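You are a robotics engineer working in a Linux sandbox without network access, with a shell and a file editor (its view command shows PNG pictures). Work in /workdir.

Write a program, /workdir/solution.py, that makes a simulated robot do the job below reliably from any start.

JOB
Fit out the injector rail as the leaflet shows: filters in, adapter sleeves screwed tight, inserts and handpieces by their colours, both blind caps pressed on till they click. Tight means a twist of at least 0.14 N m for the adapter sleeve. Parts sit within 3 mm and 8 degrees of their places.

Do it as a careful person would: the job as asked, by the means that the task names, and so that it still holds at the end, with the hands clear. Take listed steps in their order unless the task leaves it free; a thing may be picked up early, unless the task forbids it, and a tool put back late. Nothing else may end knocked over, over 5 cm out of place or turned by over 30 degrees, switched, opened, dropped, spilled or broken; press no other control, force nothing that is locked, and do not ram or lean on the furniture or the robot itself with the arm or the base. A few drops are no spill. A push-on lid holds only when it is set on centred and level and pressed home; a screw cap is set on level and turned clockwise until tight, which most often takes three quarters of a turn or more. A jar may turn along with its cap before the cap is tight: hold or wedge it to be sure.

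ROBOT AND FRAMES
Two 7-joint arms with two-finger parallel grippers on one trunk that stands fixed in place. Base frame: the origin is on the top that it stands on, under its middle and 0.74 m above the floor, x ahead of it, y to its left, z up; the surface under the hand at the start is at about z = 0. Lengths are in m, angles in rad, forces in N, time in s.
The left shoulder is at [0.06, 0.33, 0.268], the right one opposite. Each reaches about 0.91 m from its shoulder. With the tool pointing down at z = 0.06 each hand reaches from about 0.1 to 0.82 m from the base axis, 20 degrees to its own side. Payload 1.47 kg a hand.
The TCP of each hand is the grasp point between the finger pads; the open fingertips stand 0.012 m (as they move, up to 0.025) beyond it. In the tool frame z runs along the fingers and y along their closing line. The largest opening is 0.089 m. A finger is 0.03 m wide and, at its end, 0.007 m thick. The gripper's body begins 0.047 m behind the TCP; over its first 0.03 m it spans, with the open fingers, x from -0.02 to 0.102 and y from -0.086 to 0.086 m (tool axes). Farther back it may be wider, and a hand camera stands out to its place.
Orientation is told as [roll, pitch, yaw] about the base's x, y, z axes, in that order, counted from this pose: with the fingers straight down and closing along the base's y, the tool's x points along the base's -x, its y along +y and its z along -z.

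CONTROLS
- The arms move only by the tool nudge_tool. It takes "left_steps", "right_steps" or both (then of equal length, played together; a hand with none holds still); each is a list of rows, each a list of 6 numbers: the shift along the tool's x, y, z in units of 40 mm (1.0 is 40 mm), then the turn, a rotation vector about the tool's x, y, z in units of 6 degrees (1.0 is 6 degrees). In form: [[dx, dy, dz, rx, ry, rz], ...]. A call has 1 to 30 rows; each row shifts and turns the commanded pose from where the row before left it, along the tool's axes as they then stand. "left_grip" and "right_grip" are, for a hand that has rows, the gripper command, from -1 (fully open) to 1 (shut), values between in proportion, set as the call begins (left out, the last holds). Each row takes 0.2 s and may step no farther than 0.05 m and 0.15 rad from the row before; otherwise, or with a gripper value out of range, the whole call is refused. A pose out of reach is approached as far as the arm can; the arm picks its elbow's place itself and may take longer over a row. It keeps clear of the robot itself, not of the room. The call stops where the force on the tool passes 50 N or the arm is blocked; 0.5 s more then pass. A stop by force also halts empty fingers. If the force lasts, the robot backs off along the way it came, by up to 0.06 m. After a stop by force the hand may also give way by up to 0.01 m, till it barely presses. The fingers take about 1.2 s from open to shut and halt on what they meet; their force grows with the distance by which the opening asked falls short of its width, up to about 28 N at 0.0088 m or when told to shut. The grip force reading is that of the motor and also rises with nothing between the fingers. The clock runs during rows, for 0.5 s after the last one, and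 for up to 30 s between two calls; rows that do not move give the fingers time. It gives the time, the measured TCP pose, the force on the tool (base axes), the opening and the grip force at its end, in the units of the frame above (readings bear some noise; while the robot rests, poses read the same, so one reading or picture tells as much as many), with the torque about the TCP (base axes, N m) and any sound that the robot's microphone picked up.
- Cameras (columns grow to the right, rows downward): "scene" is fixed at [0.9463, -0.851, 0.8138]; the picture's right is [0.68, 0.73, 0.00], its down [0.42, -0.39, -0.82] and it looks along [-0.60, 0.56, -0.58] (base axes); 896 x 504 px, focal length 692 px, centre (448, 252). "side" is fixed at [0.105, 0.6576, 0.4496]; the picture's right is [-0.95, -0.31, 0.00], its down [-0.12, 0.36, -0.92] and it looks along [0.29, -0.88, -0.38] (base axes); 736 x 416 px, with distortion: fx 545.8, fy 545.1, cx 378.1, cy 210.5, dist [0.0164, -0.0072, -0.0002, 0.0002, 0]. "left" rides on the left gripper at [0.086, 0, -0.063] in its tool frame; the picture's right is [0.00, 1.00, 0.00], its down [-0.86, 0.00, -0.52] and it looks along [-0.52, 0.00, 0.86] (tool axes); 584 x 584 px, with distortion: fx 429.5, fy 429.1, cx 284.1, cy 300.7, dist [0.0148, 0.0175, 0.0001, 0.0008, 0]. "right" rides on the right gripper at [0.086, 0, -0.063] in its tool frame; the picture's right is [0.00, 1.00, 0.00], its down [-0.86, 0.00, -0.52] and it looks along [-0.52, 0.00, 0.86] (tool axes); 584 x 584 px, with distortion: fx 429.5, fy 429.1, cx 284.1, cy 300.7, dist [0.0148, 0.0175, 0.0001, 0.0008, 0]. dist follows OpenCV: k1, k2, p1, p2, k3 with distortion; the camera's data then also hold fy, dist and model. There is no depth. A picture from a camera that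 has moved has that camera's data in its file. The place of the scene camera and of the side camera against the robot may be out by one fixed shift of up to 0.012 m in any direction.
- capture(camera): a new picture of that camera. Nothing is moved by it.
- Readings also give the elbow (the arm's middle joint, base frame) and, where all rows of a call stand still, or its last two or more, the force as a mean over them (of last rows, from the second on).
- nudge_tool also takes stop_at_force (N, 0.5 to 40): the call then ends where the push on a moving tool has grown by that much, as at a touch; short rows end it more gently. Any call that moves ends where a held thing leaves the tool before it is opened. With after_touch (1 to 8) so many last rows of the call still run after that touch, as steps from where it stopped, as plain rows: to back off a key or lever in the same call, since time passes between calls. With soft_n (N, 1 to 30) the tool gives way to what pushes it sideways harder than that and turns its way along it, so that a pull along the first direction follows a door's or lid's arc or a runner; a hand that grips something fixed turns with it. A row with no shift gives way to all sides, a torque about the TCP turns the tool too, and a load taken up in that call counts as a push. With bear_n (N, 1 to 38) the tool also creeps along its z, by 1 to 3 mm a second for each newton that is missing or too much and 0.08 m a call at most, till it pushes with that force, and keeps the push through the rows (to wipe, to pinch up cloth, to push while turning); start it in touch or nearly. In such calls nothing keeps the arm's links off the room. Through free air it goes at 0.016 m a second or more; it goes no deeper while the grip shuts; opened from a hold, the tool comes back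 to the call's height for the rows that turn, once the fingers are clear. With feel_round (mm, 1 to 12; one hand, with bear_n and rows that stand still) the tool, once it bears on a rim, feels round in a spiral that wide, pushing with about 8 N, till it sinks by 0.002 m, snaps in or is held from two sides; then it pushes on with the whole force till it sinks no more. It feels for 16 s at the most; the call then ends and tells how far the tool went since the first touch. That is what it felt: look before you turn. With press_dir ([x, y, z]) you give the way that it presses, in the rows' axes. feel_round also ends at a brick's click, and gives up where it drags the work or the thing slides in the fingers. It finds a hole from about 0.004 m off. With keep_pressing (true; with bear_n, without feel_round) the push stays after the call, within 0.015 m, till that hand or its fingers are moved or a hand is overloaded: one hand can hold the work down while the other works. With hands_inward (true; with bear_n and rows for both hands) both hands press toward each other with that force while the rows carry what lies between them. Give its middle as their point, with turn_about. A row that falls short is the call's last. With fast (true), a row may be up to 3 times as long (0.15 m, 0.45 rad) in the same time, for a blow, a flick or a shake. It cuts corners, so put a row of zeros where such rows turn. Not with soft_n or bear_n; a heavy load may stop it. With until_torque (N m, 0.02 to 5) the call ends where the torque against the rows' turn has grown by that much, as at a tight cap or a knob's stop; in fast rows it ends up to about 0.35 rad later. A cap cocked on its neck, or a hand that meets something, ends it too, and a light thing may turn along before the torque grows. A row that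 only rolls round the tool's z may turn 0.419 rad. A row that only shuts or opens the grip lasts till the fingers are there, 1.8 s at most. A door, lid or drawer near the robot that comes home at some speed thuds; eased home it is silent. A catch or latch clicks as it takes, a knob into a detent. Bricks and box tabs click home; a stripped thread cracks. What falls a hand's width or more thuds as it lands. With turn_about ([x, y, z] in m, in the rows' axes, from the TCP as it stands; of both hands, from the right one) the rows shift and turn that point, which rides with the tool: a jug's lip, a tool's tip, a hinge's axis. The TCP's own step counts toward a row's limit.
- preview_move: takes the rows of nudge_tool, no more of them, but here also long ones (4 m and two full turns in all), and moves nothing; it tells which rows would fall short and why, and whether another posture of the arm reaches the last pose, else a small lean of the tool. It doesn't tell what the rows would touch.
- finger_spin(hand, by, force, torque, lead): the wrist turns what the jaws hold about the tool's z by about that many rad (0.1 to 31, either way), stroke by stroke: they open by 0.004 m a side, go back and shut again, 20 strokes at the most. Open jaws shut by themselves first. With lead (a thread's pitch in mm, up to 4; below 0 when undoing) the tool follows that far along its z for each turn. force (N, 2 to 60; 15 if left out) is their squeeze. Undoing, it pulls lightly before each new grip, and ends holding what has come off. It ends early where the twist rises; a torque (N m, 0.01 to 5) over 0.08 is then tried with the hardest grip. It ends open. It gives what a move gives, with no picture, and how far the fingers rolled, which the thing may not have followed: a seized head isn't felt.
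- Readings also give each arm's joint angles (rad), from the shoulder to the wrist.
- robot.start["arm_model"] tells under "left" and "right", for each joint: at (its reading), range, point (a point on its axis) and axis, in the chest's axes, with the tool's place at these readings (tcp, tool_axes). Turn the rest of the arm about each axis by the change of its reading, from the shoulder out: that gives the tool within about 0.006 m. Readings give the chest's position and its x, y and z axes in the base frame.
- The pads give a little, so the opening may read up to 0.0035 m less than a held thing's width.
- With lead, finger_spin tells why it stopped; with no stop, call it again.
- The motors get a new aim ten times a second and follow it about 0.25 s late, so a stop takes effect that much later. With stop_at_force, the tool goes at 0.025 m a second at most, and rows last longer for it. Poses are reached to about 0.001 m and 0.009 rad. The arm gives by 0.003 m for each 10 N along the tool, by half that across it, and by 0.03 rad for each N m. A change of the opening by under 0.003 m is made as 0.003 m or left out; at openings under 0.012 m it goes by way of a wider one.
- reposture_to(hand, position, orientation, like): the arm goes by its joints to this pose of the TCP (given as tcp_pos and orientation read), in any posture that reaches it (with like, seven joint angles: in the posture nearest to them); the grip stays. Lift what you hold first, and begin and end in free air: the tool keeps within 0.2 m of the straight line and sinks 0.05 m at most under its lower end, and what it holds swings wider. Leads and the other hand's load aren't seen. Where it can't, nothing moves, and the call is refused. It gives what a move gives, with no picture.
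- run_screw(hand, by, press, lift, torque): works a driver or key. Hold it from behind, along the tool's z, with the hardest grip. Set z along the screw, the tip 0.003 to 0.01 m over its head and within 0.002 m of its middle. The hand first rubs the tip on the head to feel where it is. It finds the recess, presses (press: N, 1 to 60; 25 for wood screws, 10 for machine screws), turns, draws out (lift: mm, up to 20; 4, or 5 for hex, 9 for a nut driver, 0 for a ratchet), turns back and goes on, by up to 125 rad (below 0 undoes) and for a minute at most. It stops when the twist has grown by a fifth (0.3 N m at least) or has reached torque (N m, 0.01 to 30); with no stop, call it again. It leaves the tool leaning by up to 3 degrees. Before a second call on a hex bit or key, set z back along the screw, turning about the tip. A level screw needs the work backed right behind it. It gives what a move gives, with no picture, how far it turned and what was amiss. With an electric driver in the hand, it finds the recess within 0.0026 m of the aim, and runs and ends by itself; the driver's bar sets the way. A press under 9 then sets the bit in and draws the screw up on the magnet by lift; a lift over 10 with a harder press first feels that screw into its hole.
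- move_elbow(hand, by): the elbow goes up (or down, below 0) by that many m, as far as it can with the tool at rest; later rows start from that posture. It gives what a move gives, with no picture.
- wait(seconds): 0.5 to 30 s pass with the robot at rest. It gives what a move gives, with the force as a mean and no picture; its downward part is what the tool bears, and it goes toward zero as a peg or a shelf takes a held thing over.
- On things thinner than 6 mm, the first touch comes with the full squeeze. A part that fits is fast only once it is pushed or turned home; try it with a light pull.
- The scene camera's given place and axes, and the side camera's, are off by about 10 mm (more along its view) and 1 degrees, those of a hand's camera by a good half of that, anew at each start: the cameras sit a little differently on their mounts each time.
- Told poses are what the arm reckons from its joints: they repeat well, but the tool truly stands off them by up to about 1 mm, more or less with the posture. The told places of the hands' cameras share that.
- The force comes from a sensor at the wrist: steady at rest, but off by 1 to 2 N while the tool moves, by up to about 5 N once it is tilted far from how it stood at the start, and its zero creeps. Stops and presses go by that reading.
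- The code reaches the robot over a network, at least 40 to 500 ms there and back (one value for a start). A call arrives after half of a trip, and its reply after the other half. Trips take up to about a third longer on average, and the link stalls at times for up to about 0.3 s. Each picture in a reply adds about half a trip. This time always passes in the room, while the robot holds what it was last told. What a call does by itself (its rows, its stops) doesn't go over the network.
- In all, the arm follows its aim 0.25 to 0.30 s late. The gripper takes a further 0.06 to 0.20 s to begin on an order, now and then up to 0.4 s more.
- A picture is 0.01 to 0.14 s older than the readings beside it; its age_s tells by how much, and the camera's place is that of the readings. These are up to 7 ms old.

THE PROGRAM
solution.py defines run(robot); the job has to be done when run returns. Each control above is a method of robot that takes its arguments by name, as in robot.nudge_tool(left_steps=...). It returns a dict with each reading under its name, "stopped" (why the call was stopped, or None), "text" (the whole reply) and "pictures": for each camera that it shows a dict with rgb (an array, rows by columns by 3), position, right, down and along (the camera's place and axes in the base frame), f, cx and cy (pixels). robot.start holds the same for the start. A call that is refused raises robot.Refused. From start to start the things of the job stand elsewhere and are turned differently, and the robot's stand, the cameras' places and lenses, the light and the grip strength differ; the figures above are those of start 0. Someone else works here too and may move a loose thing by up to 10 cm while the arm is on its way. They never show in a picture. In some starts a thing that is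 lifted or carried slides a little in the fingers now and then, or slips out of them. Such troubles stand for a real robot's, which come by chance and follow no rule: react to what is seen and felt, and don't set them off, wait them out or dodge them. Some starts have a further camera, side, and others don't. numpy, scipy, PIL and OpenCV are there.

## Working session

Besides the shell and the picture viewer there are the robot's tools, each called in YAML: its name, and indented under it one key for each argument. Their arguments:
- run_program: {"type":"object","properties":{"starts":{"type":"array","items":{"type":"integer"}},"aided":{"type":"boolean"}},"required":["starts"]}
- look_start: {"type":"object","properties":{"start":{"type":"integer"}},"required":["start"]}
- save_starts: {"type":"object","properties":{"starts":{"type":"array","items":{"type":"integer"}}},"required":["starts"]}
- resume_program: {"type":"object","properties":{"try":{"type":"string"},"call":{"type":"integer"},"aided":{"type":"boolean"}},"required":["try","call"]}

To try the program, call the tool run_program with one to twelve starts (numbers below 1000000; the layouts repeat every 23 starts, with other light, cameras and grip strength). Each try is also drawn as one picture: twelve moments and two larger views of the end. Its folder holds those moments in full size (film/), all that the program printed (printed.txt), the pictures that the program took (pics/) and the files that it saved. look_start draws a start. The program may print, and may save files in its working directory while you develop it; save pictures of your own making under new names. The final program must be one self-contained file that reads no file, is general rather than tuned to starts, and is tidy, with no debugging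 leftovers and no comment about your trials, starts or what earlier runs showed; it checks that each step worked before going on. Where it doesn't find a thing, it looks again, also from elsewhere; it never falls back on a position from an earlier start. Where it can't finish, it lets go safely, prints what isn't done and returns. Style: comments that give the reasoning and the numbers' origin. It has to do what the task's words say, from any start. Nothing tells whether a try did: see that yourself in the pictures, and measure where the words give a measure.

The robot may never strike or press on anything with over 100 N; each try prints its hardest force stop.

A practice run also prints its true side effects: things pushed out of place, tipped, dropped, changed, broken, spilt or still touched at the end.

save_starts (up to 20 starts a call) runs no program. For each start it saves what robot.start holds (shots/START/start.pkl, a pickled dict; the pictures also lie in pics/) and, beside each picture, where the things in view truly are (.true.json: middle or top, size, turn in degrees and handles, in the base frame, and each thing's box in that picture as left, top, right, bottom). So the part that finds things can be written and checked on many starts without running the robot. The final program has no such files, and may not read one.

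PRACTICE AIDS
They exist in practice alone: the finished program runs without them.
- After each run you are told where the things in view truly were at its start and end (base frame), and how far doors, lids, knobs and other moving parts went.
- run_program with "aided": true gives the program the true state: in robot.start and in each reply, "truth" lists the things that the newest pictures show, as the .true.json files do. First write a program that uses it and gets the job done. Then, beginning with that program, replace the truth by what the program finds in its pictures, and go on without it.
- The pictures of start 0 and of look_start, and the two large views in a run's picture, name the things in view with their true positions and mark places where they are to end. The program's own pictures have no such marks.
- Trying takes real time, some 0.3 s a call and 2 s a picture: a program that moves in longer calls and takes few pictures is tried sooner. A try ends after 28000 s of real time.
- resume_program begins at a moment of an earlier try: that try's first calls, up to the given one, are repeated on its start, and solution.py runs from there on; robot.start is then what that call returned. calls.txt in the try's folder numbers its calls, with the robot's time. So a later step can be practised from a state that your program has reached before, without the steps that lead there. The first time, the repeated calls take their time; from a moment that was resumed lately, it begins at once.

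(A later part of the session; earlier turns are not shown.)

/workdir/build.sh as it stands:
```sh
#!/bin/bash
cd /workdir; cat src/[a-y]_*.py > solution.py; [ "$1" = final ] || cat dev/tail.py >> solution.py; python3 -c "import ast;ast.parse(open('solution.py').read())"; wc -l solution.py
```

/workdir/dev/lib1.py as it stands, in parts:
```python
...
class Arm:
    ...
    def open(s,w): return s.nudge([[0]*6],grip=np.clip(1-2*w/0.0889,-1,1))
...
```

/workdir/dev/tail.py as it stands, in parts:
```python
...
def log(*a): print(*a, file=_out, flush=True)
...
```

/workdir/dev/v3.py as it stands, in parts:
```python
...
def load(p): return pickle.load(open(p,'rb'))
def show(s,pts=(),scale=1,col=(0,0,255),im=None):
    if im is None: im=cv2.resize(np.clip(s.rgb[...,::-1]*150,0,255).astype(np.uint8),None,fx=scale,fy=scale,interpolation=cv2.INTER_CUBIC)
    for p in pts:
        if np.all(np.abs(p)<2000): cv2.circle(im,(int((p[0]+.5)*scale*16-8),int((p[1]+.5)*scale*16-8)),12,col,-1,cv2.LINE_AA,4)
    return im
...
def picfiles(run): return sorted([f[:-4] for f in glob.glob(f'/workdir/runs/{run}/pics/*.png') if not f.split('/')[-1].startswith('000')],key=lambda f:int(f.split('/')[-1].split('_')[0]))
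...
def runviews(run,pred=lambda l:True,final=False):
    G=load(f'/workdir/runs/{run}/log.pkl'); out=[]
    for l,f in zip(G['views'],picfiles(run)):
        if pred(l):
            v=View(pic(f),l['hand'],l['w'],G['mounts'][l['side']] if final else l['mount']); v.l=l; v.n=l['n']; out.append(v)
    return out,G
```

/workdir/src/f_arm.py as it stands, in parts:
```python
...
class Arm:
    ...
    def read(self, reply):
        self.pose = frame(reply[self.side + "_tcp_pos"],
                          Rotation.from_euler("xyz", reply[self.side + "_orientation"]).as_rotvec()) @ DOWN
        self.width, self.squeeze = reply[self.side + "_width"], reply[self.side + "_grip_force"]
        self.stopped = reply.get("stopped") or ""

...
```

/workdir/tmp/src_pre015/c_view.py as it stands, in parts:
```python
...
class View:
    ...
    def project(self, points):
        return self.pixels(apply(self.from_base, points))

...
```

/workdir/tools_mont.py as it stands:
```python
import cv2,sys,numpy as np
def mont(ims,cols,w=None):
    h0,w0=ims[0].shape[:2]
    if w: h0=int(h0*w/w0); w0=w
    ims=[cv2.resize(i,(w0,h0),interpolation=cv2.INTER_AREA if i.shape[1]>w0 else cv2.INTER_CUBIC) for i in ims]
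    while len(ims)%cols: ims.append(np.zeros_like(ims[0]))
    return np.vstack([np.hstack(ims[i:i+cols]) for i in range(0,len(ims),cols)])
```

```bash
cd /workdir && cat src/i_job.py dev/tail.py dev/resume.py
```

```text
# ---------------------------------------------------------------------------------------------
# The job
# ---------------------------------------------------------------------------------------------

class Job:
    def __init__(self, robot):
        self.arms = [Arm(robot, "left"), Arm(robot, "right")]
        self.arm = None         # the arm that is at work; the other one is parked
        self.bench = Bench(self.arms)
        self.planner = Planner(self.arms, self.bench)
        self.colours = None     # of the four middle ports
        self.missed = None      # where a part was last missed or lost
        self.steps = []         # (kind, colour, port), in the leaflet's order
        self.done = {}          # for each step that is done, its part

    def bring(self, arm, pose):
        """Takes an empty hand to a pose high above the bench."""
        if self.arm not in (None, arm):
            self.arm.park()
        self.arm = arm
        arm.rise()
        arm.reposture(pose)

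    # ---- Looking round ----

    def look_from(self, spot, pitch, yaw=None):
        """A picture from 0.42 above this spot, by the arm and the turn of the wrist that come easiest; or None."""
        options = []
        poses = [tool_pose([*spot[:2], 0.42], turn, pitch) @ frame(-CAMERA[:3, 3]) for turn in YAWS]
        points = np.array([apply(pose, hand_points(WIDEST)) for pose in poses])
        free = clearance(points, self.bench.robot + self.bench.boards) > 0.03
        for arm in self.arms:
            leeway = np.where(free, arm.leeway(poses), -1)
            costs = 0.6 * (arm is not self.arm) + 2 * (apart(spot, arm.base * [1, -1, 1]) < 0.3) - np.minimum(leeway, 0.6)
            costs += 0 if yaw is None else abs((YAWS - yaw + np.pi) % (2 * np.pi) - np.pi)
            options += [(cost, arm, pose) for cost, pose, left in zip(costs, poses, leeway) if left > 0.1]
        for _, arm, pose in sorted(options, key=lambda option: option[0])[:12:4]:
            try:
                self.bring(arm, pose)
            except Setback:
                continue
            if arm.width < 0.08:
                arm.open_to(WIDEST)
            return arm.look()
        return None

    def calibrate(self, arm, rail):
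        """Four pictures from over the rail's middle, each at another opening and a quarter turn on."""
        middle, views = rail[:3, 3], []
        azimuth, _ = arm.bearing(rail)
        self.bring(arm, tool_pose(middle + UP * TRAVEL, azimuth + np.pi / 4))
        for quarter, width in enumerate((WIDEST, 0.065, 0.045, 0.03)):
            arm.open_to(width)
            arm.reposture(tool_pose(middle + UP * 0.19, azimuth + np.pi / 4 + quarter * np.pi / 2))
            views.append(arm.look())
        arm.mount, rail = mount_and_rail(views, mount_from_fingers(views), rail)
        for view in views:
            view.set_mount(arm.mount)
        return rail, views

    def survey_rail(self):
        """Finds the rail, calibrates both cameras over it and reads its labels."""
        for spot in grid([0.26, 0.4, 0.15], [-0.2, 0.0, -0.1, 0.1, -0.3, 0.25]):
            view = self.look_from(spot, 0.35, np.pi / 2)
            rail = view and find_rail(view)
            if rail is None:
                continue
            try:
                rails, views = {}, []
                for arm in sorted(self.arms, key=lambda arm: arm is not self.arm):
                    rails[arm], seen = self.calibrate(arm, rail)
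                    rail, views = rails[arm], views + seen
            except Setback:
                continue
            for side in (np.eye(4), frame(turn=UP * np.pi)):
                self.colours = read_labels(views, rail @ side)
                if self.colours:
                    self.bench.rail = rail @ side
                    self.bench.ports = {arm: apply(rails[arm] @ side, PORTS) for arm in self.arms}
                    return
        raise Setback("the rail with its four coloured labels was not found")

    def survey_parts(self):
        """Slanting pictures along the rail show the parts, the handpieces' bands and the leaflet behind them."""
        bench, rail = self.bench, self.bench.rail
        stations = np.linspace(-0.3, 0.3, 5) * np.sign((rail[:3, 3] - self.arm.base) @ rail[:3, 1])
        views = [self.look_from(apply(rail, [-0.1, y, 0]), 0.17, yaw_of(rail)) for y in stations]
        views = [view for view in views if view]
        leaflet = find_leaflet(views)
        if leaflet:
            bench.boards = [block(leaflet[0] @ frame([0.047, 0, 0]), 0.05, leaflet[1], -0.01, 0.31)]
        for view in views:
            bench.note(view)
        bench.add_holders()

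    def search(self, kind, colour):
        """The waiting parts of this sort. If none is known, it looks from more and more places until it sees one."""
        bench = self.bench
        near = bench.rail[:3, 3] if self.missed is None else self.missed
        spots = apply(bench.rail, grid([-0.3, -0.08, 0.12], [-0.48, -0.26, 0, 0.26, 0.48], [0]))
        for spot in [near] + sorted(spots, key=lambda spot: apart(spot, near)):
            view = not bench.waiting(kind, colour) and self.look_from(spot, 0.4, yaw_of(bench.rail))
            if view:
                bench.note(view)
        return bench.waiting(kind, colour)

    def sits(self, kind, colour, port):
        """Whether such a part sits on the port, as seen from where the hand is or else from either side."""
        bench = self.bench
        for y in (None, -0.08, 0.08):
            spot = None if y is None else apply(bench.rail, PORTS[port] + [-0.15, y, 0])
            view = self.arm.look() if y is None else self.look_from(spot, 0.2, yaw_of(bench.rail))
            target = bench.seated(self.arm, kind, colour, port)
            seen = view and locate(bench.screened(view, bench.on_port(port)), target, 0.004)
            if seen and apart(seen.pos, target.pos) < 0.0025:
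                return True
        return False

    # ---- Moving one part ----

    def take(self, move):
        """Looks at the part from above and from close by, and shuts the fingers on it; gives the way on."""
        arm, part, bench = move.arm, move.part, self.bench
        out, top = way_out(part, move.grip)
        self.bring(arm, top)
        bench.note(arm.look())
        if part not in bench.loose or np.isinf(self.planner.taking_costs(arm, part, [move.grip], move.opening)[0]):
            raise Upset("things have been moved")
        way = next((way for way in islice(self.planner.routes(move), 6) if arm.can([out, move.grip, *way, move.goal])), None)
        if way is None:
            raise Setback(f"the {arm.side} arm can't reach all of the way")
        arm.open_to(move.opening)
        try:
            arm.go(out, standoff(part, move.grip))
            seen = locate(bench.screened(arm.look(), bench.itself(part)), part, 0.008)
            bench.loose.remove(part)
            if seen is None:
                self.missed = part.pos
                raise Setback("it is not where it was")
            move.part = seen
            bench.loose.append(seen)
            if arm.feel(backed(move.grip, 0.02), move.grip) and norm((arm.pose - move.grip)[:3, 3]) > 0.003:
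                raise Setback("the fingers met something on the way down")
            move.held = inv(arm.pose) @ seen.pose
            move.held[1, 3] = 0     # the pads centre it
            arm.open_to(part.kind.hold)
            # The pads give by up to 3.5 mm, rubber is squeezed by 4 mm, and the handpieces taper.
            if not (arm.holding and -0.007 < arm.width - 2 * part.kind.radius < 0.002):
                raise Setback("the fingers did not close on it")
        except Setback:
            arm.open_to(move.opening)
            arm.move(standoff(part, move.grip), out)
            raise
        bench.loose.remove(seen)
        return [lifted(seen, arm.aim)] + way[1:]

    def line_up(self, move):
        """Measures the part in the fingers, and its port by what lies right under it."""
        arm, bench, port = move.arm, self.bench, move.port
        view = bench.screened(arm.look(), [] if port is None else bench.on_port(port))
        move.held = inv(view.hand) @ see_held(view, move.part.at(view.hand @ move.held)).pose
        if port is None:
            return
        expected, below = bench.ports[arm][port], bench.on_port(port)
        if not below:
            middle = port_near(view, expected, 0.003)
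        else:
            # A filter has play in its port and shows its middle poorly.
            top = bench.seated(arm, below[-1].kind, below[-1].colour, port)
            seen = top.kind is not FILTER and locate(view, top, 0.003)
            middle = seen.pos if seen and apart(seen.pos, expected) < 0.003 else None
        if middle is not None:
            bench.ports[arm][port, :2] = move.target.pose[:2, 3] = middle[:2]

    def set_in(self, move):
        """Lowers the held part until it rests in or on its seat; from the second try on it feels round a rim."""
        arm, kind = move.arm, move.part.kind
        for attempt in range(4):
            self.line_up(move)
            arm.go(raised(move.goal, move.hover), step=0.015)
            arm.feel(raised(move.goal, -0.004))
            if not arm.holding:
                break
            if attempt > 0 and arm.pose[2, 3] - move.goal[2, 3] > kind.slack:
                arm.press(8, feel_round=4)
            if arm.pose[2, 3] - move.goal[2, 3] < kind.slack:
                return
            arm.go(raised(move.goal, move.hover), step=0.015)
        raise Setback("it does not go in")

    def set_down(self, move):
        """Lowers the held part until it touches the bench."""
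        if not move.target.lying:
            self.line_up(move)
        move.arm.go(raised(move.goal, move.hover), step=0.015)
        move.arm.feel(raised(move.goal, -0.015))

    def let_go(self, move, part):
        """Opens the hand and draws it back from the part, which is left as given."""
        arm = move.arm
        arm.open_to(move.opening if move.port is not None or part.lying else 0.05)
        arm.move(standoff(part, arm.aim), step=0.02)
        arm.aim = arm.pose

    def put_back(self, move, way):
        """Back the way it came and down by touch, since it may hang lower than it did."""
        arm = move.arm
        reached = int(np.argmin([norm((pose - arm.pose)[:3, 3]) for pose in way]))
        if reached > 0:
            arm.move(*way[reached:0:-1])
        arm.feel(way[0], move.grip)
        self.let_go(move, move.part)
        arm.move(way_out(move.part, arm.aim)[0])
        self.bench.loose.append(move.part)

    def transfer(self, move):
        """Takes the part and brings it to rest at its target, still held."""
        arm, way = move.arm, self.take(move)
        width = arm.width
        try:
            if not move.hover:
                arm.feel(move.goal, force=10)
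                return
            arm.go(way[0], step=0.015)
            if arm.width < width - 0.001:
                raise Upset("it slid in the fingers")
            arm.go(*way[1:])
            if move.port is None:
                self.set_down(move)
            else:
                self.set_in(move)
        except Setback:
            arm.open_to(move.part.kind.hold)    # fingers that are following a sliding part get there first
            if arm.holding:
                self.put_back(move, way)
                raise
            self.missed = arm.pose[:3, 3]
            arm.open_to(move.opening)
            raise Loss("it slipped out of the fingers") from None

    # ---- Making it fast ----

    def screw(self, move, afresh):
        """Takes the sleeve again, centred on its port, and turns it tight. Its thread takes three turns of 1.5 mm."""
        arm = move.arm
        arm.open_to(SLEEVE.opening)
        arm.go(grip_pose(SLEEVE, move.target.pos + UP * 0.004, yaw_of(arm.aim)), step=0.015)
        arm.open_to(0)
        if afresh:
            arm.spin(-13.0, -1.5)
            arm.open_to(0)
        arm.press(6)
        tight = any(arm.spin(13.0, 1.5) for _ in range(3))
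        self.let_go(move, move.target)
        return tight

    def press_on(self, move, force):
        """Presses on the part's top with the shut fingertips; gives how far that then stands above its place."""
        arm = move.arm
        pose = backed(tool_pose(move.target.mark, yaw_of(arm.aim)), tip_depth(0))
        arm.open_to(0)
        arm.go(raised(pose, 0.02), step=0.015)
        arm.feel(raised(pose, -0.004))
        if force:
            arm.press(force)
            arm.move(raised(pose, 0.015), step=0.015)
            arm.feel(raised(pose, -0.004))
        gap = arm.pose[2, 3] - pose[2, 3]
        arm.move(raised(pose, 0.05))
        arm.open_to(move.opening)
        return gap

    def fasten(self, move):
        """Makes the part fast and lets go of it; whether it went home."""
        kind = move.part.kind
        if kind in (FILTER, HANDPIECE):
            move.arm.press(5 if kind is FILTER else 12)
            self.let_go(move, move.target)
            return True
        if kind is not SLEEVE:
            self.let_go(move, move.target)
        for attempt in range(3):
            try:
                tight = kind is not SLEEVE or self.screw(move, afresh=attempt > 0)
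                # A cap snaps on under 35 N at the most. One that has not stands over 4 mm high, as does a cocked sleeve.
                if self.press_on(move, {SLEEVE: 0, CAP: 38, INSERT: 15}[kind]) < 0.003 and tight:
                    return True
            except Setback as setback:
                print(f"{move.part}: {setback}")
                self.let_go(move, move.target)
        return False

    # ---- The steps ----

    def see_heading(self, part):
        """Finds which way a handpiece faces that has been stood on the bench, from straight above."""
        view = self.look_from(part.pos, 0.4)

    def fit(self, kind, colour, port):
        """Brings a part to the port and makes it fast, with as many moves and new tries as that takes."""
        bench, self.planner.failed = self.bench, []
        for _ in range(20):
            parts = self.search(kind, colour)
            for part in parts:
                if kind is HANDPIECE and not part.lying and part.pos[2] < 0.002:
                    self.see_heading(part)
            move = self.planner.next_move(parts, port, self.arm)
            if move is None:
                return
            try:
                self.transfer(move)
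            except Setback as setback:
                print(f"{move.part}: {setback}")
                if not isinstance(setback, Upset):
                    self.planner.failed.append(move)
                if not isinstance(setback, Loss):
                    continue
                home = kind in (FILTER, HANDPIECE)  # these fit loosely, and may have fallen into place
            else:
                if move.port is None:
                    self.let_go(move, move.target)
                    bench.loose.append(move.target)
                    continue
                home = self.fasten(move)
            if self.sits(kind, colour, port):
                bench.fitted.append(bench.seated(self.arm, kind, colour, port))
                if not kind.sunk:
                    bench.clearings.append(move.part.pos)
                if home:
                    self.done[kind, colour, port] = bench.fitted[-1]
                return

    def fit_all(self, kind):
        """All steps with this kind of part, and once more those that failed. Nothing goes on top of a failed step."""
        for step in 2 * [step for step in self.steps if step[0] is kind]:
            below = [other for other in self.steps[:self.steps.index(step)] if other[2] == step[2]]
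            if all(other in self.done for other in below) and len(self.bench.on_port(step[2])) == len(below):
                self.fit(*step)

    def work(self):
        for arm in self.arms[::-1]:
            arm.move(raised(arm.aim, max(0.0, 0.36 - arm.aim[2, 3])))
            arm.park()
        self.survey_rail()
        self.survey_parts()
        middle = list(enumerate(self.colours, start=1))
        self.steps = [(kind, "", port) for kind in (FILTER, SLEEVE) for port, _ in middle] + [(CAP, "", 0), (CAP, "", 5)]
        self.steps += [(kind, colour, port) for kind in (INSERT, HANDPIECE) for port, colour in middle]
        for kind in (FILTER, SLEEVE, CAP, INSERT, HANDPIECE):
            self.fit_all(kind)
        self.finish()

    def finish(self):
        """The handpieces only stand in their inserts, so all of them get a last look from the front."""
        self.look_from(apply(self.bench.rail, [-0.15, 0, 0]), 0.2, yaw_of(self.bench.rail))
        for step in [step for step in self.done if step[0] is HANDPIECE]:
            if not self.sits(*step):
                self.bench.fitted.remove(self.done.pop(step))
                self.fit(*step)
        for kind, colour, port in self.steps:
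            if (kind, colour, port) not in self.done:
                print(f"Not done: the {colour} {kind.name} on port {port + 1}".replace("  ", " "))
        self.arm.park()


def run(robot):
    try:
        Job(robot).work()
    except Setback as setback:
        print(f"Stopped, with empty hands: {setback}")


# ================= development logging (not part of the final program) =================
import sys as _sys, pickle as _pickle, time as _time, traceback as _tb
np.set_printoptions(precision=4, suppress=True, linewidth=200)
_run, _LOG = run, []
_out = None
def log(*a): print(*a, file=_out, flush=True)
class _Proxy:
    def __init__(s, r): s._r = r; s.n = 0; s.start = r.start; s.Refused = r.Refused; s.clock = 0
    def __getattr__(s, name):
        f = getattr(s._r, name)
        def call(**k):
            s.n += 1
            who = '/'.join(x.name for x in _tb.extract_stack()[-6:-1] if x.name not in ('nudge', 'move', 'wrapped', 'run', '<module>'))
            try: d = f(**k)
            except s.Refused as e:
                log(s.n, name, who, 'REFUSED', e); raise
            if name == 'preview_move' and 'fall short' in d['text']: log(s.n, 'preview', d['text'][:400].replace('\n', ' | '))
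            if name in ('capture', 'preview_move'): return d
            side = k.get('hand') or ('left' if 'left_steps' in k else 'right')
            opts = {a: (round(b, 2) if isinstance(b, float) else b) for a, b in k.items() if a not in ('hand', 'position', 'orientation', 'like', 'press_dir') and not a.endswith('steps')}
            s.clock = d['clock']
            log(s.n, f"{d['clock']:.0f}s", side[0], who[-40:], opts or '', np.array(d[side + '_tcp_pos']), 'w', d[side + '_width'], d[side + '_grip_force'], 'F', np.array(d[side + '_contact_force']),
                'q7', round(d[side + '_joint angles'][6], 1), (d.get('stopped') or '')[:150], d.get('heard') or '', *[f'{x}={d[x]}' for x in ('fingers rolled', 'strokes') if x in d])
            return d
        return call
_look = Arm.look
def _look2(self):
    v = _look(self); v.n = self.robot.n
    _LOG.append(dict(n=v.n, side=self.side, hand=v.hand, w=v.width, mount=self.mount, aim=self.aim, who=[x.name for x in _tb.extract_stack()[-4:-1]]))
    log(v.n, '  look', self.side[0], 'pose-aim', np.round((self.pose - self.aim)[:3, 3] * 1e3, 1), np.round(turn_between(self.aim, self.pose) * 1e3, 0))
    return v
Arm.look = _look2
def _ypr(p): return f'y{np.degrees(yaw_of(p)):.0f}p{np.degrees(np.arcsin(p[2, 0])):.0f}r{np.degrees(np.arcsin(p[2, 1])):.0f}'
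def _fmt(x):
    if isinstance(x, Part): return f'<{x} {x.mark if x.lying else x.pos} {x.score:.2f}' + (f' {"~" * int(x.lying)}h{np.degrees(x.heading):.0f} t{np.degrees(np.arcsin(min(1, x.pose[2, 2]))):.0f}' if x.kind is HANDPIECE else '') + '>'
    if isinstance(x, Move): return f'Move({x.arm.side} {_fmt(x.part)} {_ypr(x.grip)} -> {_fmt(x.target)} {_ypr(x.goal)} hover {x.hover:.3f})'
    if isinstance(x, list) and len(x) > 10 and isinstance(x[0], np.ndarray): return f'way(z {x[3][2, 3]:.3f} mid {x[len(x) // 2][:2, 3]})'
    if isinstance(x, np.ndarray) and x.shape == (4, 4): return f'{x[:3, 3]}r{np.round(cv2.Rodrigues(x[:3, :3].copy())[0].ravel(), 3)}'
    if isinstance(x, (list, tuple)): return '(' + ' '.join(map(_fmt, x)) + ')'
    if isinstance(x, View): return 'view'
    if isinstance(x, Kind): return x.name
    if isinstance(x, Arm): return x.side
    if isinstance(x, float): return f'{x:.4f}'
    return '' if isinstance(x, (Job, Bench, Planner)) else str(x)
def _wrap(owner, name, args=True):
    f = getattr(owner, name, None) if owner else globals().get(name)
    if f is None: return
    def wrapped(*a, **k):
        inner = any(x.name == 'find_parts' for x in _tb.extract_stack()[-8:])
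        t = _time.process_time()
        try: r = f(*a, **k)
        except Setback as e:
            log('    ', name, 'SETBACK', e); raise
        if not inner: log('    ', name, _fmt(a) if args else '', '->', _fmt(r), f'{_time.process_time() - t:.1f}s')
        return r
    if owner: setattr(owner, name, wrapped)
    else: globals()[name] = wrapped
for _n in ('find_rail', 'mount_and_rail', 'read_labels', 'find_leaflet'): _wrap(None, _n, False)
for _n in ('locate', 'see_held'): _wrap(None, _n)
for _n in ('fit', 'take', 'set_in', 'screw', 'press_on', 'sits', 'put_back', 'transfer', 'see_heading', 'search'): _wrap(Job, _n, _n in ('fit', 'sits', 'see_heading'))
_wrap(Planner, 'next_move')
_SNAPS = {}
def _snap(J):
    B = J.bench; P = lambda ps: [(p.kind.name, p.colour, p.pose.copy(), p.score) for p in ps]
    return dict(loose=P(B.loose), fitted=P(B.fitted), holders=B.holders, boards=B.boards, clearings=list(B.clearings), ports={a.side: p.copy() for a, p in B.ports.items()})
def _restore(J, S):
    B = J.bench; K = {k.name: k for k in (FILTER, SLEEVE, CAP, INSERT, HANDPIECE)}; P = lambda ps: [Part(K[k], c, p, s) for k, c, p, s in ps]
    B.loose, B.fitted, B.holders, B.boards, B.clearings = P(S['loose']), P(S['fitted']), S['holders'], S['boards'], S['clearings']
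    B.ports = {a: S['ports'][a.side] for a in J.arms}
_fit = Job.fit
def _fit2(self, *a):
    _SNAPS.setdefault(len(self.bench.fitted), dict(_snap(self), call=self.arms[0].robot.n)); _fit(self, *a)
Job.fit = _fit2
_note = Bench.note
def _note2(self, view):
    old = list(self.loose); t = _time.process_time(); _note(self, view)
    log('     note +', _fmt([p for p in self.loose if p not in old]), '-', _fmt([p for p in old if p not in self.loose]), f'{_time.process_time() - t:.1f}s')
Bench.note = _note2
_init = Job.__init__
def _init2(self, robot):
    global _job
    _init(self, robot); _job = self
Job.__init__ = _init2
def run(robot):
    global _out
    _out = open('out.txt', 'w')
    try: _run(_Proxy(robot))
    except Exception: log(_tb.format_exc()); print(_tb.format_exc()[-600:])
    log('loose', _fmt(_job.bench.loose))
    _pickle.dump(dict(views=_LOG, snaps=_SNAPS, rail=_job.bench.rail, mounts={a.side: a.mount for a in _job.arms}), open('log.pkl', 'wb'))
"""resume.py RUN NFITTED body.py : dev solution that restores a job's state from a run's log and runs body(job)."""
import sys,pickle,base64,subprocess,zlib,os
sys.path.insert(0,'/workdir/dev')
RUN,n,body=sys.argv[1],int(sys.argv[2]),open(sys.argv[3]).read()
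G=pickle.load(open(f'/workdir/runs/{RUN}/log.pkl','rb')); s=int(RUN.split('start')[1])
st=pickle.load(open(f'/workdir/shots/{s%23}/start.pkl','rb'))
snap=G.get('snaps',{}).get(n); cache=f'/workdir/tmp/snap_{RUN}_{n}.pkl'
if snap is None and os.path.exists(cache): snap=pickle.load(open(cache,'rb'))
if snap is None:
    from t17 import *
    J,B=surveyed(RUN)
    for k,c,p in steps[:n]:
        part=B.waiting(k,c)[0]; B.loose.remove(part); B.fitted.append(B.seated(J.arms[0],k,c,p))
        if not k.sunk: B.clearings.append(part.pos)
    P = lambda ps: [(p.kind.name, p.colour, p.pose.copy(), p.score) for p in ps]
    snap=dict(loose=P(B.loose), fitted=P(B.fitted), holders=B.holders, boards=B.boards, clearings=list(B.clearings), ports={a.side: p.copy() for a, p in B.ports.items()})
    pickle.dump(snap,open(cache,'wb'))
print('call',snap.get('call'))
state=dict(rail=G['rail'],mounts=G['mounts'],start={k:st[k] for k in ('arm_model','chest position')},snap=snap)
subprocess.run('/workdir/build.sh',stdout=subprocess.DEVNULL,cwd='/workdir')
open('/workdir/solution.py','a').write(f'''
import base64 as _b64, zlib as _zl
_S = _pickle.loads(_zl.decompress(_b64.b64decode({base64.b64encode(zlib.compress(pickle.dumps(state)))!r})))
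{body}
def _run(robot):
    robot.start = {{**_S['start'], **robot.start}}
    if 'left_tcp_pos' not in robot.start: robot.start.update(robot.wait(seconds=0.5))
    J = Job(robot); B = J.bench; B.rail = _S['rail']; J.colours = ['red', 'blue', 'green', 'yellow']
    for a in J.arms: a.mount = _S['mounts'][a.side]
    J.arm = min(J.arms, key=lambda a: abs(a.pose[1, 3] + 0.0))
    middle = list(enumerate(J.colours, start=1))
    J.steps = [(FILTER, "", p) for p, _ in middle] + [(SLEEVE, "", p) for p, _ in middle] + [(CAP, "", 0), (CAP, "", 5)] + [(k, c, p) for k in (INSERT, HANDPIECE) for p, c in middle]
    _restore(J, _S['snap']); J.done = dict(zip(J.steps, B.fitted))
    body(J)
''')
```

```bash
cd /workdir && cat dev/v3.py dev/pics.py dev/cut.sh tmp/b3.py; ls runs/015_start103; ls runs/015_start103/pics | head -80; dev/cut.sh 015_start103 110 170 210
```

```text
import sys,glob,json; sys.path.insert(0,'/workdir')
for f in sorted(glob.glob('/workdir/src/[a-y]_*.py')): exec(compile(open(f).read(),f,'exec'))
import pickle,time
from tools_mont import mont
np.set_printoptions(precision=4, suppress=True, linewidth=170)
def load(p): return pickle.load(open(p,'rb'))
def show(s,pts=(),scale=1,col=(0,0,255),im=None):
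    if im is None: im=cv2.resize(np.clip(s.rgb[...,::-1]*150,0,255).astype(np.uint8),None,fx=scale,fy=scale,interpolation=cv2.INTER_CUBIC)
    for p in pts:
        if np.all(np.abs(p)<2000): cv2.circle(im,(int((p[0]+.5)*scale*16-8),int((p[1]+.5)*scale*16-8)),12,col,-1,cv2.LINE_AA,4)
    return im
def crop(v,part,txt='',n=200):
    p,t=part_outline(part.kind,apply(inv(part.pose),v.pos)); u=v.project(apply(part.pose,p)); sc=n/max(np.ptp(u,axis=0).max()*1.8,40)
    im=cv2.getRectSubPix(show(v,u,sc),(n,n),tuple(map(float,(u.min(0)+u.max(0))/2*sc))); cv2.putText(im,txt,(2,12),0,0.4,(0,255,255),1); return im
def views_of(L,side,names=None,mount=CAMERA):
    L=[l for l in L if l['side']==side]; rot=lambda p:Rotation.from_matrix(np.c_[p['right'],p['down'],p['along']]).as_matrix()@CAMERA[:3,:3].T
    off=np.median([rot(l['pic']).T@(l['pic']['position']-l['p']) for l in L],0); out=[]
    for l in L:
        if names and l['name'] not in names: continue
        h=np.eye(4); h[:3,:3]=rot(l['pic']); h[:3,3]=l['pic']['position']-h[:3,:3]@off
        v=View(l['pic'],h,l['w'],mount); v.l=l; out.append(v)
    return out
def truth(s):
    T={}
    for f in glob.glob(f'/workdir/shots/{s%23}/pics/*.true.json'):
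        d=json.load(open(f)); d=d if isinstance(d,list) else d.get('things',d)
        for t in d: T[t['name'],tuple(t['centre'])]=1
    return list(T)
def picfiles(run): return sorted([f[:-4] for f in glob.glob(f'/workdir/runs/{run}/pics/*.png') if not f.split('/')[-1].startswith('000')],key=lambda f:int(f.split('/')[-1].split('_')[0]))
def pic(f):
    d=json.load(open(f+'.json')); d['rgb']=cv2.imread(f+'.png')[...,::-1]; return d
def runviews(run,pred=lambda l:True,final=False):
    G=load(f'/workdir/runs/{run}/log.pkl'); out=[]
    for l,f in zip(G['views'],picfiles(run)):
        if pred(l):
            v=View(pic(f),l['hand'],l['w'],G['mounts'][l['side']] if final else l['mount']); v.l=l; v.n=l['n']; out.append(v)
    return out,G
import sys; sys.path.insert(0,'/workdir/dev')
from v3 import *
# usage: pics.py cols width run:n,n,n run:n-n ...   (call numbers as in out.txt)
ims=[]
for a in sys.argv[3:]:
    run,ns=a.split(':'); G=load(f'/workdir/runs/{run}/log.pkl')
    for part in ns.split(','):
        lo,hi=(list(map(int,part.split('-')))*2)[:2]
        for l,f in zip(G['views'],picfiles(run)):
            if lo<=l['n']<=hi:
                im=cv2.imread(f+'.png'); cv2.putText(im,f"{run[9:]}:{l['n']} {l['who'][-1]}",(5,25),0,0.9,(0,255,255),2); ims.append(im)
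cv2.imwrite('/workdir/tmp/m0.png',mont(ims,int(sys.argv[1]),int(sys.argv[2])))
#!/bin/bash
# cut.sh run from to : compact view of the log between two call numbers
awk -v a=$2 -v b=$3 '$1 ~ /^[0-9]+$/ {n=$1} n>=a && n<=b' /workdir/runs/$1/out.txt | sed -E 's/ +/ /g; s/\[ /[/g; s/ \]/]/g; s/r\[[^]]*\]//g; s/(fit|work)\///g; s/stop_at_force/saf/' | cut -c1-${4:-230}
def _heading(self, part):
    view = self.look_from(part.pos, 0.4)
    arm = self.arm
    arm.move(raised(arm.aim, -0.13)); arm.look()
    raise KeyError
def body(J):
    B = J.bench; B.loose = []; J.missed = np.array([0.36, -0.2, 0])
    J.look_from(J.missed, 0.4, 0.0); B.note(J.arm.look())
    Job.see_heading = _heading
    for step in J.steps[14:][::-1]:
        try: J.fit(*step)
        except KeyError: pass
calls.txt
film
film.png
log.pkl
out.txt
pics
printed.txt
solution.py
474_right.json
474_right.png
476_right.json
476_right.png
477_right.json
477_right.png
480_right.json
480_right.png
484_right.json
484_right.png
496_left.json
496_left.png
500_left.json
500_left.png
505_left.json
505_left.png
514_left.json
514_left.png
516_left.json
516_left.png
519_left.json
519_left.png
523_left.json
523_left.png
531_left.json
531_left.png
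534_right.json
534_right.png
538_right.json
538_right.png
546_right.json
546_right.png
548_right.json
548_right.png
552_right.json
552_right.png
560_right.json
560_right.png
564_right.json
564_right.png
577_left.json
577_left.png
581_left.json
581_left.png
586_left.json
586_left.png
594_left.json
594_left.png
596_left.json
596_left.png
599_left.json
599_left.png
603_left.json
603_left.png
615_left.json
615_left.png
619_left.json
619_left.png
625_left.json
625_left.png
627_left.json
627_left.png
631_left.json
631_left.png
637_left.json
637_left.png
646_left.json
646_left.png
648_left.json
648_left.png
110 1338s l transfer/set_down/feel {'saf': 4.0} [0.1647 0.0425 0.0658] w 0.0176 28.0 F [0.4 0.2 0.9] q7 -0.1 stopped in row 16 (left hand): the force on the tool changed by as much as was asked; the commanded p
 transfer -> None 2.3s
111 1340s l let_go/open_to {'left_grip': -0.12} [0.1637 0.043 0.0656] w 0.0496 0.1 F [0.4 0.1 0.3] q7 -0.1 
112 1342s l let_go [0.1561 -0.003 0.1248] w 0.0496 0.0 F [0.2 0.2 -0.1] q7 -0.2 
 search -> (<blue handpiece [0.1682 0.0624 0.] 0.00 h80 t90>) 0.0s
113 1344s l look_from/bring/rise [0.1553 -0.0027 0.3308] w 0.0496 0.0 F [0.2 0.2 0.1] q7 -0.3 
114 1346s l _heading/look_from/bring/reposture [0.2158 0.0902 0.328] w 0.0496 0.1 F [0.1 0.5 0.1] q7 -1.8 
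115 1348s l _heading/look_from/open_to {'left_grip': -1.0} [0.2158 0.0902 0.3281] w 0.0884 0.1 F [0. 0.6 -0.1] q7 -1.8 
116 look l pose-aim [0.2 0.5 -0.4] [-1. 2. -4.]
117 1350s l _heading [0.2155 0.0904 0.1988] w 0.0884 0.1 F [0.1 0.3 0.1] q7 -1.9 
118 look l pose-aim [-0.2 0.8 0.3] [-1. -1. -1.]
 search -> (<red handpiece [0.3949 -0.1614 0.0095] 0.49 ~h-16 t0>) 0.0s
 next_move ( (<red handpiece [0.3949 -0.1614 0.0095] 0.49 ~h-16 t0>) 1 left) -> Move(left <red handpiece [0.3949 -0.1614 0.0095] 0.49 ~h-16 t0> y164p0r0 -> <red handpiece [0.4038 -0.0785 0.0095] 0.00 ~h80 t0> y
119 1352s l take/bring/rise [0.2153 0.0907 0.3298] w 0.0884 0.1 F [0.4 0.2 0.4] q7 -1.8 
120 1356s l transfer/take/bring/reposture [0.3884 -0.1592 0.3298] w 0.0884 0.0 F [-0.1 0.2 0.] q7 0.7 
121 look l pose-aim [-0. 0.4 -0.2] [2. -2. 1.]
 note + () - () 2.0s
123 1361s l transfer/take/open_to {'left_grip': 0.26} [0.3882 -0.1592 0.3298] w 0.0328 0.0 F [-0.1 0. 0.2] q7 0.7 
124 1363s l take/go [0.3891 -0.1595 0.0713] w 0.0328 0.0 F [0. 0.3 0.] q7 0.7 
125 look l pose-aim [0.5 0.8 -0.4] [3. -3. 1.]
 locate (view <red handpiece [0.3949 -0.1614 0.0095] 0.49 ~h-16 t0> 0.0080) -> <red handpiece [0.3951 -0.1617 0.0095] 0.57 ~h-16 t0> 0.5s
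126 1367s l take/feel {'saf': 4.0} [0.3885 -0.159 0.0255] w 0.0328 0.0 F [0.3 -0.1 0.2] q7 0.7 
127 1369s l transfer/take/open_to {'left_grip': 1.0} [0.3884 -0.159 0.0256] w 0.0185 28.4 F [-0.2 0. 0.9] q7 0.7 
 take -> way(z 0.111 mid [0.3969 -0.1222]) 2.8s
128 1370s l transfer/go [0.3884 -0.1592 0.0545] w 0.0185 27.2 F [0.2 0.1 -1.1] q7 0.7 
129 1376s l transfer/go [0.4023 -0.0854 0.0812] w 0.0185 27.2 F [0.2 -0.3 -0.4] q7 2.2 
130 1378s l transfer/set_down/go [0.4021 -0.0853 0.0798] w 0.0185 28.1 F [0.2 -0.3 -1.] q7 2.2 
131 1382s l transfer/set_down/feel {'saf': 4.0} [0.4024 -0.0857 0.0254] w 0.0185 28.2 F [-0.1 -0.1 0.6] q7 2.2 stopped in row 16 (left hand): the force on the tool changed by as much as was asked; the commanded
 transfer -> None 2.8s
132 1383s l let_go/open_to {'left_grip': 0.26} [0.4023 -0.0857 0.0253] w 0.0332 0.0 F [-0.1 -0.2 -0.1] q7 2.2 
133 1384s l let_go [0.402 -0.0846 0.0703] w 0.0332 0.2 F [0.2 -0.3 -0.6] q7 2.2 
 search -> (<red handpiece [0.4038 -0.0785 0.0095] 0.00 ~h80 t0>) 0.0s
 next_move ( (<red handpiece [0.4038 -0.0785 0.0095] 0.00 ~h80 t0>) 1 left) -> Move(left <red handpiece [0.4038 -0.0785 0.0095] 0.00 ~h80 t0> y80p52r-0 -> <red handpiece [0.4038 -0.0785 0.] 0.00 h80 t90> y80p-3
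134 1387s l take/bring/rise [0.4018 -0.0842 0.3306] w 0.0332 0.1 F [0. 0.4 0.1] q7 2.2 
135 1392s l transfer/take/bring/reposture [0.4185 0.0075 0.3296] w 0.0332 0.2 F [0. -0.1 0.6] q7 -1.7 
136 look l pose-aim [-0.3 0. -0.2] [-4. 2. -1.]
 note + () - () 1.6s
138 1396s l transfer/take/open_to {'left_grip': 0.26} [0.4186 0.0074 0.3298] w 0.0332 0.0 F [0. -0.1 0.7] q7 -1.7 
139 1398s l take/go [0.4186 0.0064 0.0732] w 0.0332 0.0 F [-0.1 -0.2 0.2] q7 -2.5 
140 look l pose-aim [-0.5 0.3 -0.8] [-4. 1. -1.]
 locate (view <red handpiece [0.4038 -0.0785 0.0095] 0.00 ~h80 t0> 0.0080) -> None 0.5s
141 1400s l transfer/take/open_to {'left_grip': 0.26} [0.4185 0.0063 0.0736] w 0.0332 0.1 F [-0.2 -0.1 0.3] q7 -2.5 
142 1401s l transfer/take [0.4191 0.0083 0.0747] w 0.0332 0.1 F [-0.3 0. 0.2] q7 -2.5 
 take SETBACK it is not where it was
 transfer SETBACK it is not where it was
143 1403s l look_from/bring/rise [0.4181 0.008 0.3302] w 0.0332 0.1 F [-0.5 -0.2 0.] q7 -1.7 
144 1405s l search/look_from/bring/reposture [0.4397 -0.0792 0.3285] w 0.0332 0.1 F [0. 0. -0.1] q7 -1.7 
145 1407s l search/look_from/open_to {'left_grip': -1.0} [0.4392 -0.0794 0.328] w 0.0888 0.0 F [-0.3 -0.2 0.] q7 -1.7 
146 look l pose-aim [-0. 0.2 -0.5] [-2. -1. -1.]
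 note + (<red handpiece [0.403 -0.0778 0.0095] 0.71 ~h80 t0>) - () 1.6s
 search -> (<red handpiece [0.403 -0.0778 0.0095] 0.71 ~h80 t0>) 1.7s
 next_move ( (<red handpiece [0.403 -0.0778 0.0095] 0.71 ~h80 t0>) 1 left) -> Move(left <red handpiece [0.403 -0.0778 0.0095] 0.71 ~h80 t0> y80p47r0 -> <red handpiece [0.4038 -0.0785 0.] 0.00 h-80 t90> y-80p-43
147 1411s l transfer/take/bring/reposture [0.4169 0.0013 0.3298] w 0.0888 0.1 F [-0.2 -0.1 0.2] q7 -1.7 
148 look l pose-aim [0. 0.3 -0.3] [-0. 2. 3.]
 note + () - () 1.6s
150 1416s l transfer/take/open_to {'left_grip': 0.26} [0.4171 0.001 0.3298] w 0.0332 0.0 F [-0.2 0. 0.1] q7 -1.7 
151 1418s l take/go [0.4157 -0.006 0.074] w 0.0332 0.1 F [0. 0.1 0.] q7 -2.4 
152 look l pose-aim [-0.2 -0.3 -0.7] [-1. 1. 4.]
 locate (view <red handpiece [0.403 -0.0778 0.0095] 0.71 ~h80 t0> 0.0080) -> <red handpiece [0.4034 -0.0779 0.0095] 0.70 ~h80 t0> 0.1s
153 1423s l take/feel {'saf': 4.0} [0.4077 -0.0529 0.0301] w 0.0332 0.0 F [-0.2 0. 0.5] q7 -2.5 
154 1424s l transfer/take/open_to {'left_grip': 1.0} [0.4076 -0.0529 0.03] w 0.0172 27.7 F [-0.5 0.1 0.4] q7 -2.5 
 take -> way(z 0.117 mid [0.4098 -0.0287]) 2.0s
155 1426s l transfer/go [0.4071 -0.0531 0.0587] w 0.0172 28.3 F [0. -0.2 0.1] q7 -2.4 
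156 1432s l transfer/go [0.4062 -0.0389 0.1166] w 0.0172 28.0 F [0.5 -0.2 -0.8] q7 1.0 
157 1436s l transfer/go [0.4001 -0.0581 0.117] w 0.0172 27.5 F [-0.2 -0.1 -0.3] q7 1.1 
158 look l pose-aim [-0.1 0.4 0.1] [2. -0. 5.]
 see_held (view <red handpiece [0.4037 -0.0784 0.0548] 0.00 h-80 t90>) -> <red handpiece [0.4042 -0.0813 0.0548] 0.72 h-80 t87> 0.1s
159 1437s l transfer/set_down/go [0.3997 -0.058 0.1181] w 0.0172 28.0 F [0.1 0.1 -0.6] q7 1.2 
160 1441s l transfer/set_down/feel {'saf': 4.0} [0.4002 -0.0582 0.0639] w 0.0172 27.6 F [0.2 0. 1.] q7 1.0 stopped in row 16 (left hand): the force on the tool changed by as much as was asked; the commanded pos
 transfer -> None 2.2s
161 1443s l let_go/open_to {'left_grip': -0.12} [0.4002 -0.0582 0.0638] w 0.0504 0.1 F [0. -0.2 0.2] q7 1.0 
162 1445s l let_go [0.3854 0.0223 0.1609] w 0.0504 0.1 F [0. -0.4 0.] q7 1.4 
 search -> (<red handpiece [0.4038 -0.0785 0.] 0.00 h-80 t90>) 0.0s
163 1447s l look_from/bring/rise [0.3856 0.0216 0.3304] w 0.0504 0.0 F [0.1 -0.4 -0.1] q7 2.1 
164 1452s l _heading/look_from/bring/reposture [0.4455 -0.0431 0.3282] w 0.0504 0.0 F [0.2 -0.1 0.3] q7 -1.8 
165 1454s l _heading/look_from/open_to {'left_grip': -1.0} [0.4455 -0.0431 0.3282] w 0.0888 0.0 F [0.3 -0.1 0.3] q7 -1.8 
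166 look l pose-aim [-0.2 0.2 -0.1] [-2. -3. -3.]
167 1456s l _heading [0.4458 -0.0436 0.199] w 0.0888 0.0 F [0.7 0. 1.3] q7 -1.9 
168 look l pose-aim [-0.8 0.5 -0.7] [-3. -2. -3.]
loose (<filter [0.4576 -0.1784 0.004] 0.88> <yellow handpiece [0.2418 0.1577 0.] 0.00 h120 t90> <cap [-0.0351 0.0965 0.] 0.77> <green handpiece [0.2964 -0.131 0.0095] 0.55 ~h91 t0> <blue handpiece [0.1682 0.062
```

```bash
cd /workdir/dev && python3 pics.py 3 480 015_start103:38,40,116,118,166,168 && python3 - <<'E'
import cv2
im=cv2.imread('/workdir/tmp/m0.png'); print(im.shape)
E
```

```text
(960, 1440, 3)
```

View /workdir/tmp/m0.png

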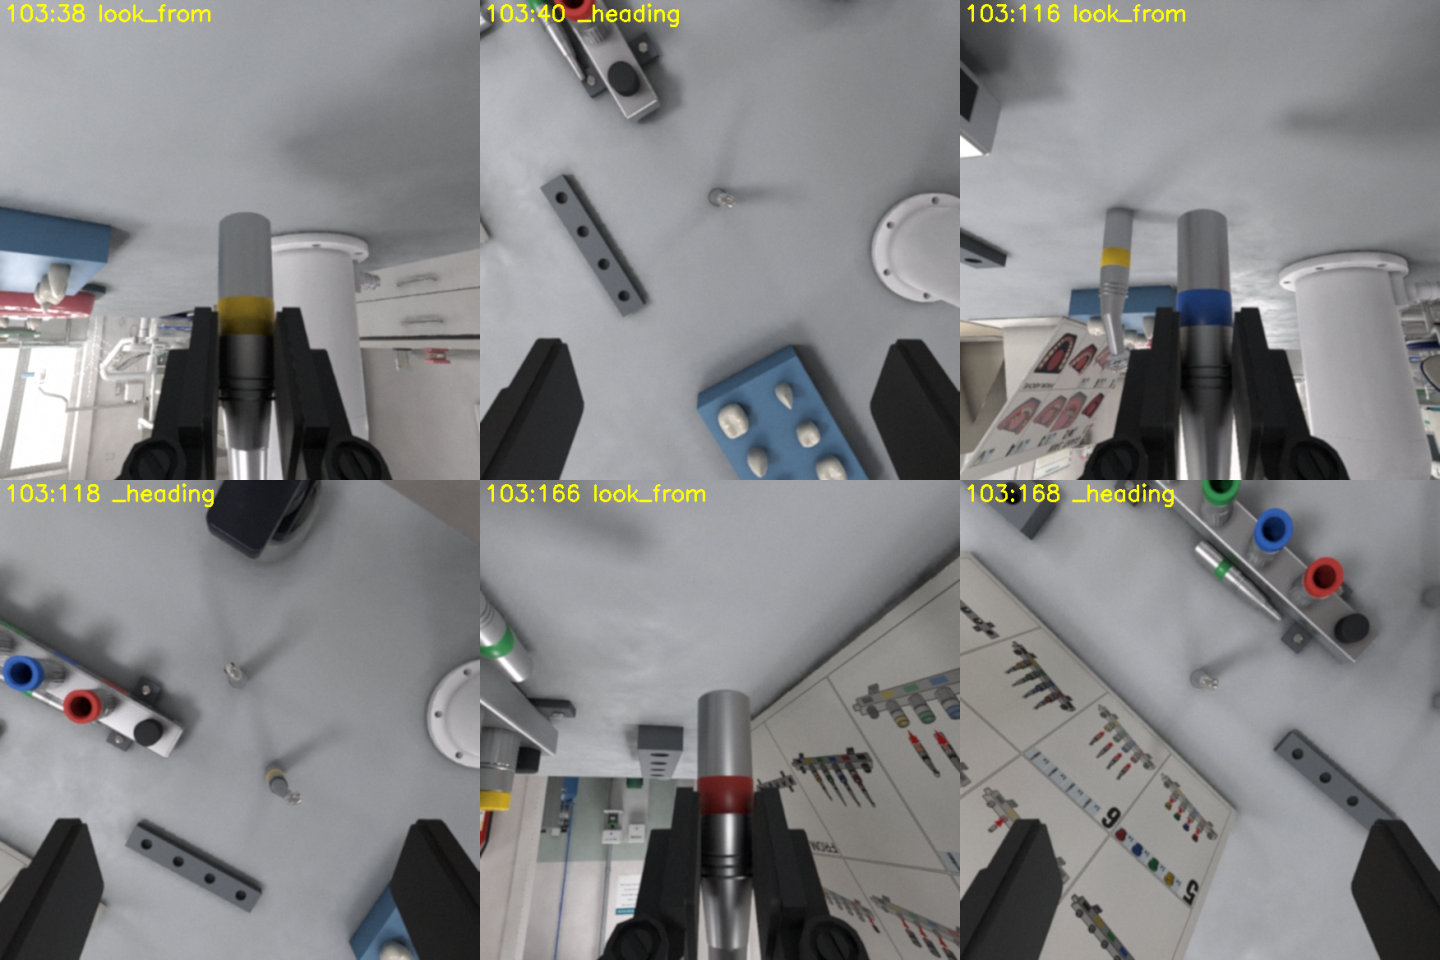

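```bash
cd /workdir && python3 - <<'E'
import re
s=open('dev/v3.py').read()
s=s.replace("""key=lambda f:int(f.split('/')[-1].split('_')[0]))""","""key=lambda f:int(f.split('/')[-1].split('_')[0]))[-len(load(f'/workdir/runs/{run}/log.pkl')['views']):]""")
open('dev/v3.py','w').write(s)
E
cd dev && python3 - <<'E'
from v3 import *
G=load('/workdir/runs/015_start103/log.pkl'); import glob
print(len(G['views']), len(glob.glob('/workdir/runs/015_start103/pics/*.png')))
print([(l['n'],f[-9:]) for l,f in zip(G['views'],picfiles('015_start103'))][:8])
V,G=runviews('015_start103',lambda l:l['n'] in (38,40,116,118,166,168))
T={38:(0.240,0.159,125),40:(0.240,0.159,125),116:(0.167,0.061,-110),118:(0.167,0.061,-110),166:(0.402,-0.072,108),168:(0.402,-0.072,108)}
ims=[]
for v in V:
    x,y,t=T[v.n]; c=v.project(np.array([x,y,0.06]))
    im=show(v,[],8); h=np.radians(t+180)
    for p,col in ((np.array([x,y,0.0]),(255,0,0)),(np.array([x,y,0.119]),(0,0,255)),(np.array([x-0.0155*np.cos(h),y-0.0155*np.sin(h),0.119]),(0,255,0))): show(v,[v.project(p)],8,col,im)
    ims.append(cv2.getRectSubPix(im,(480,480),tuple(map(float,c*8)))); print(v.n,v.pos)
cv2.imwrite('/workdir/tmp/m0.png',mont(ims,3,400))
E
```

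```text
34 35
[(2, '476_right'), (3, '477_right'), (5, '480_right'), (9, '484_right'), (21, '/496_left'), (25, '/500_left'), (30, '/505_left'), (38, '/514_left')]
38 [0.2449 0.1541 0.4146]
40 [0.2449 0.1544 0.2849]
116 [0.1698 0.058  0.415 ]
118 [0.1691 0.0584 0.2856]
166 [ 0.4055 -0.0831  0.4151]
168 [ 0.405  -0.0829  0.2845]
```

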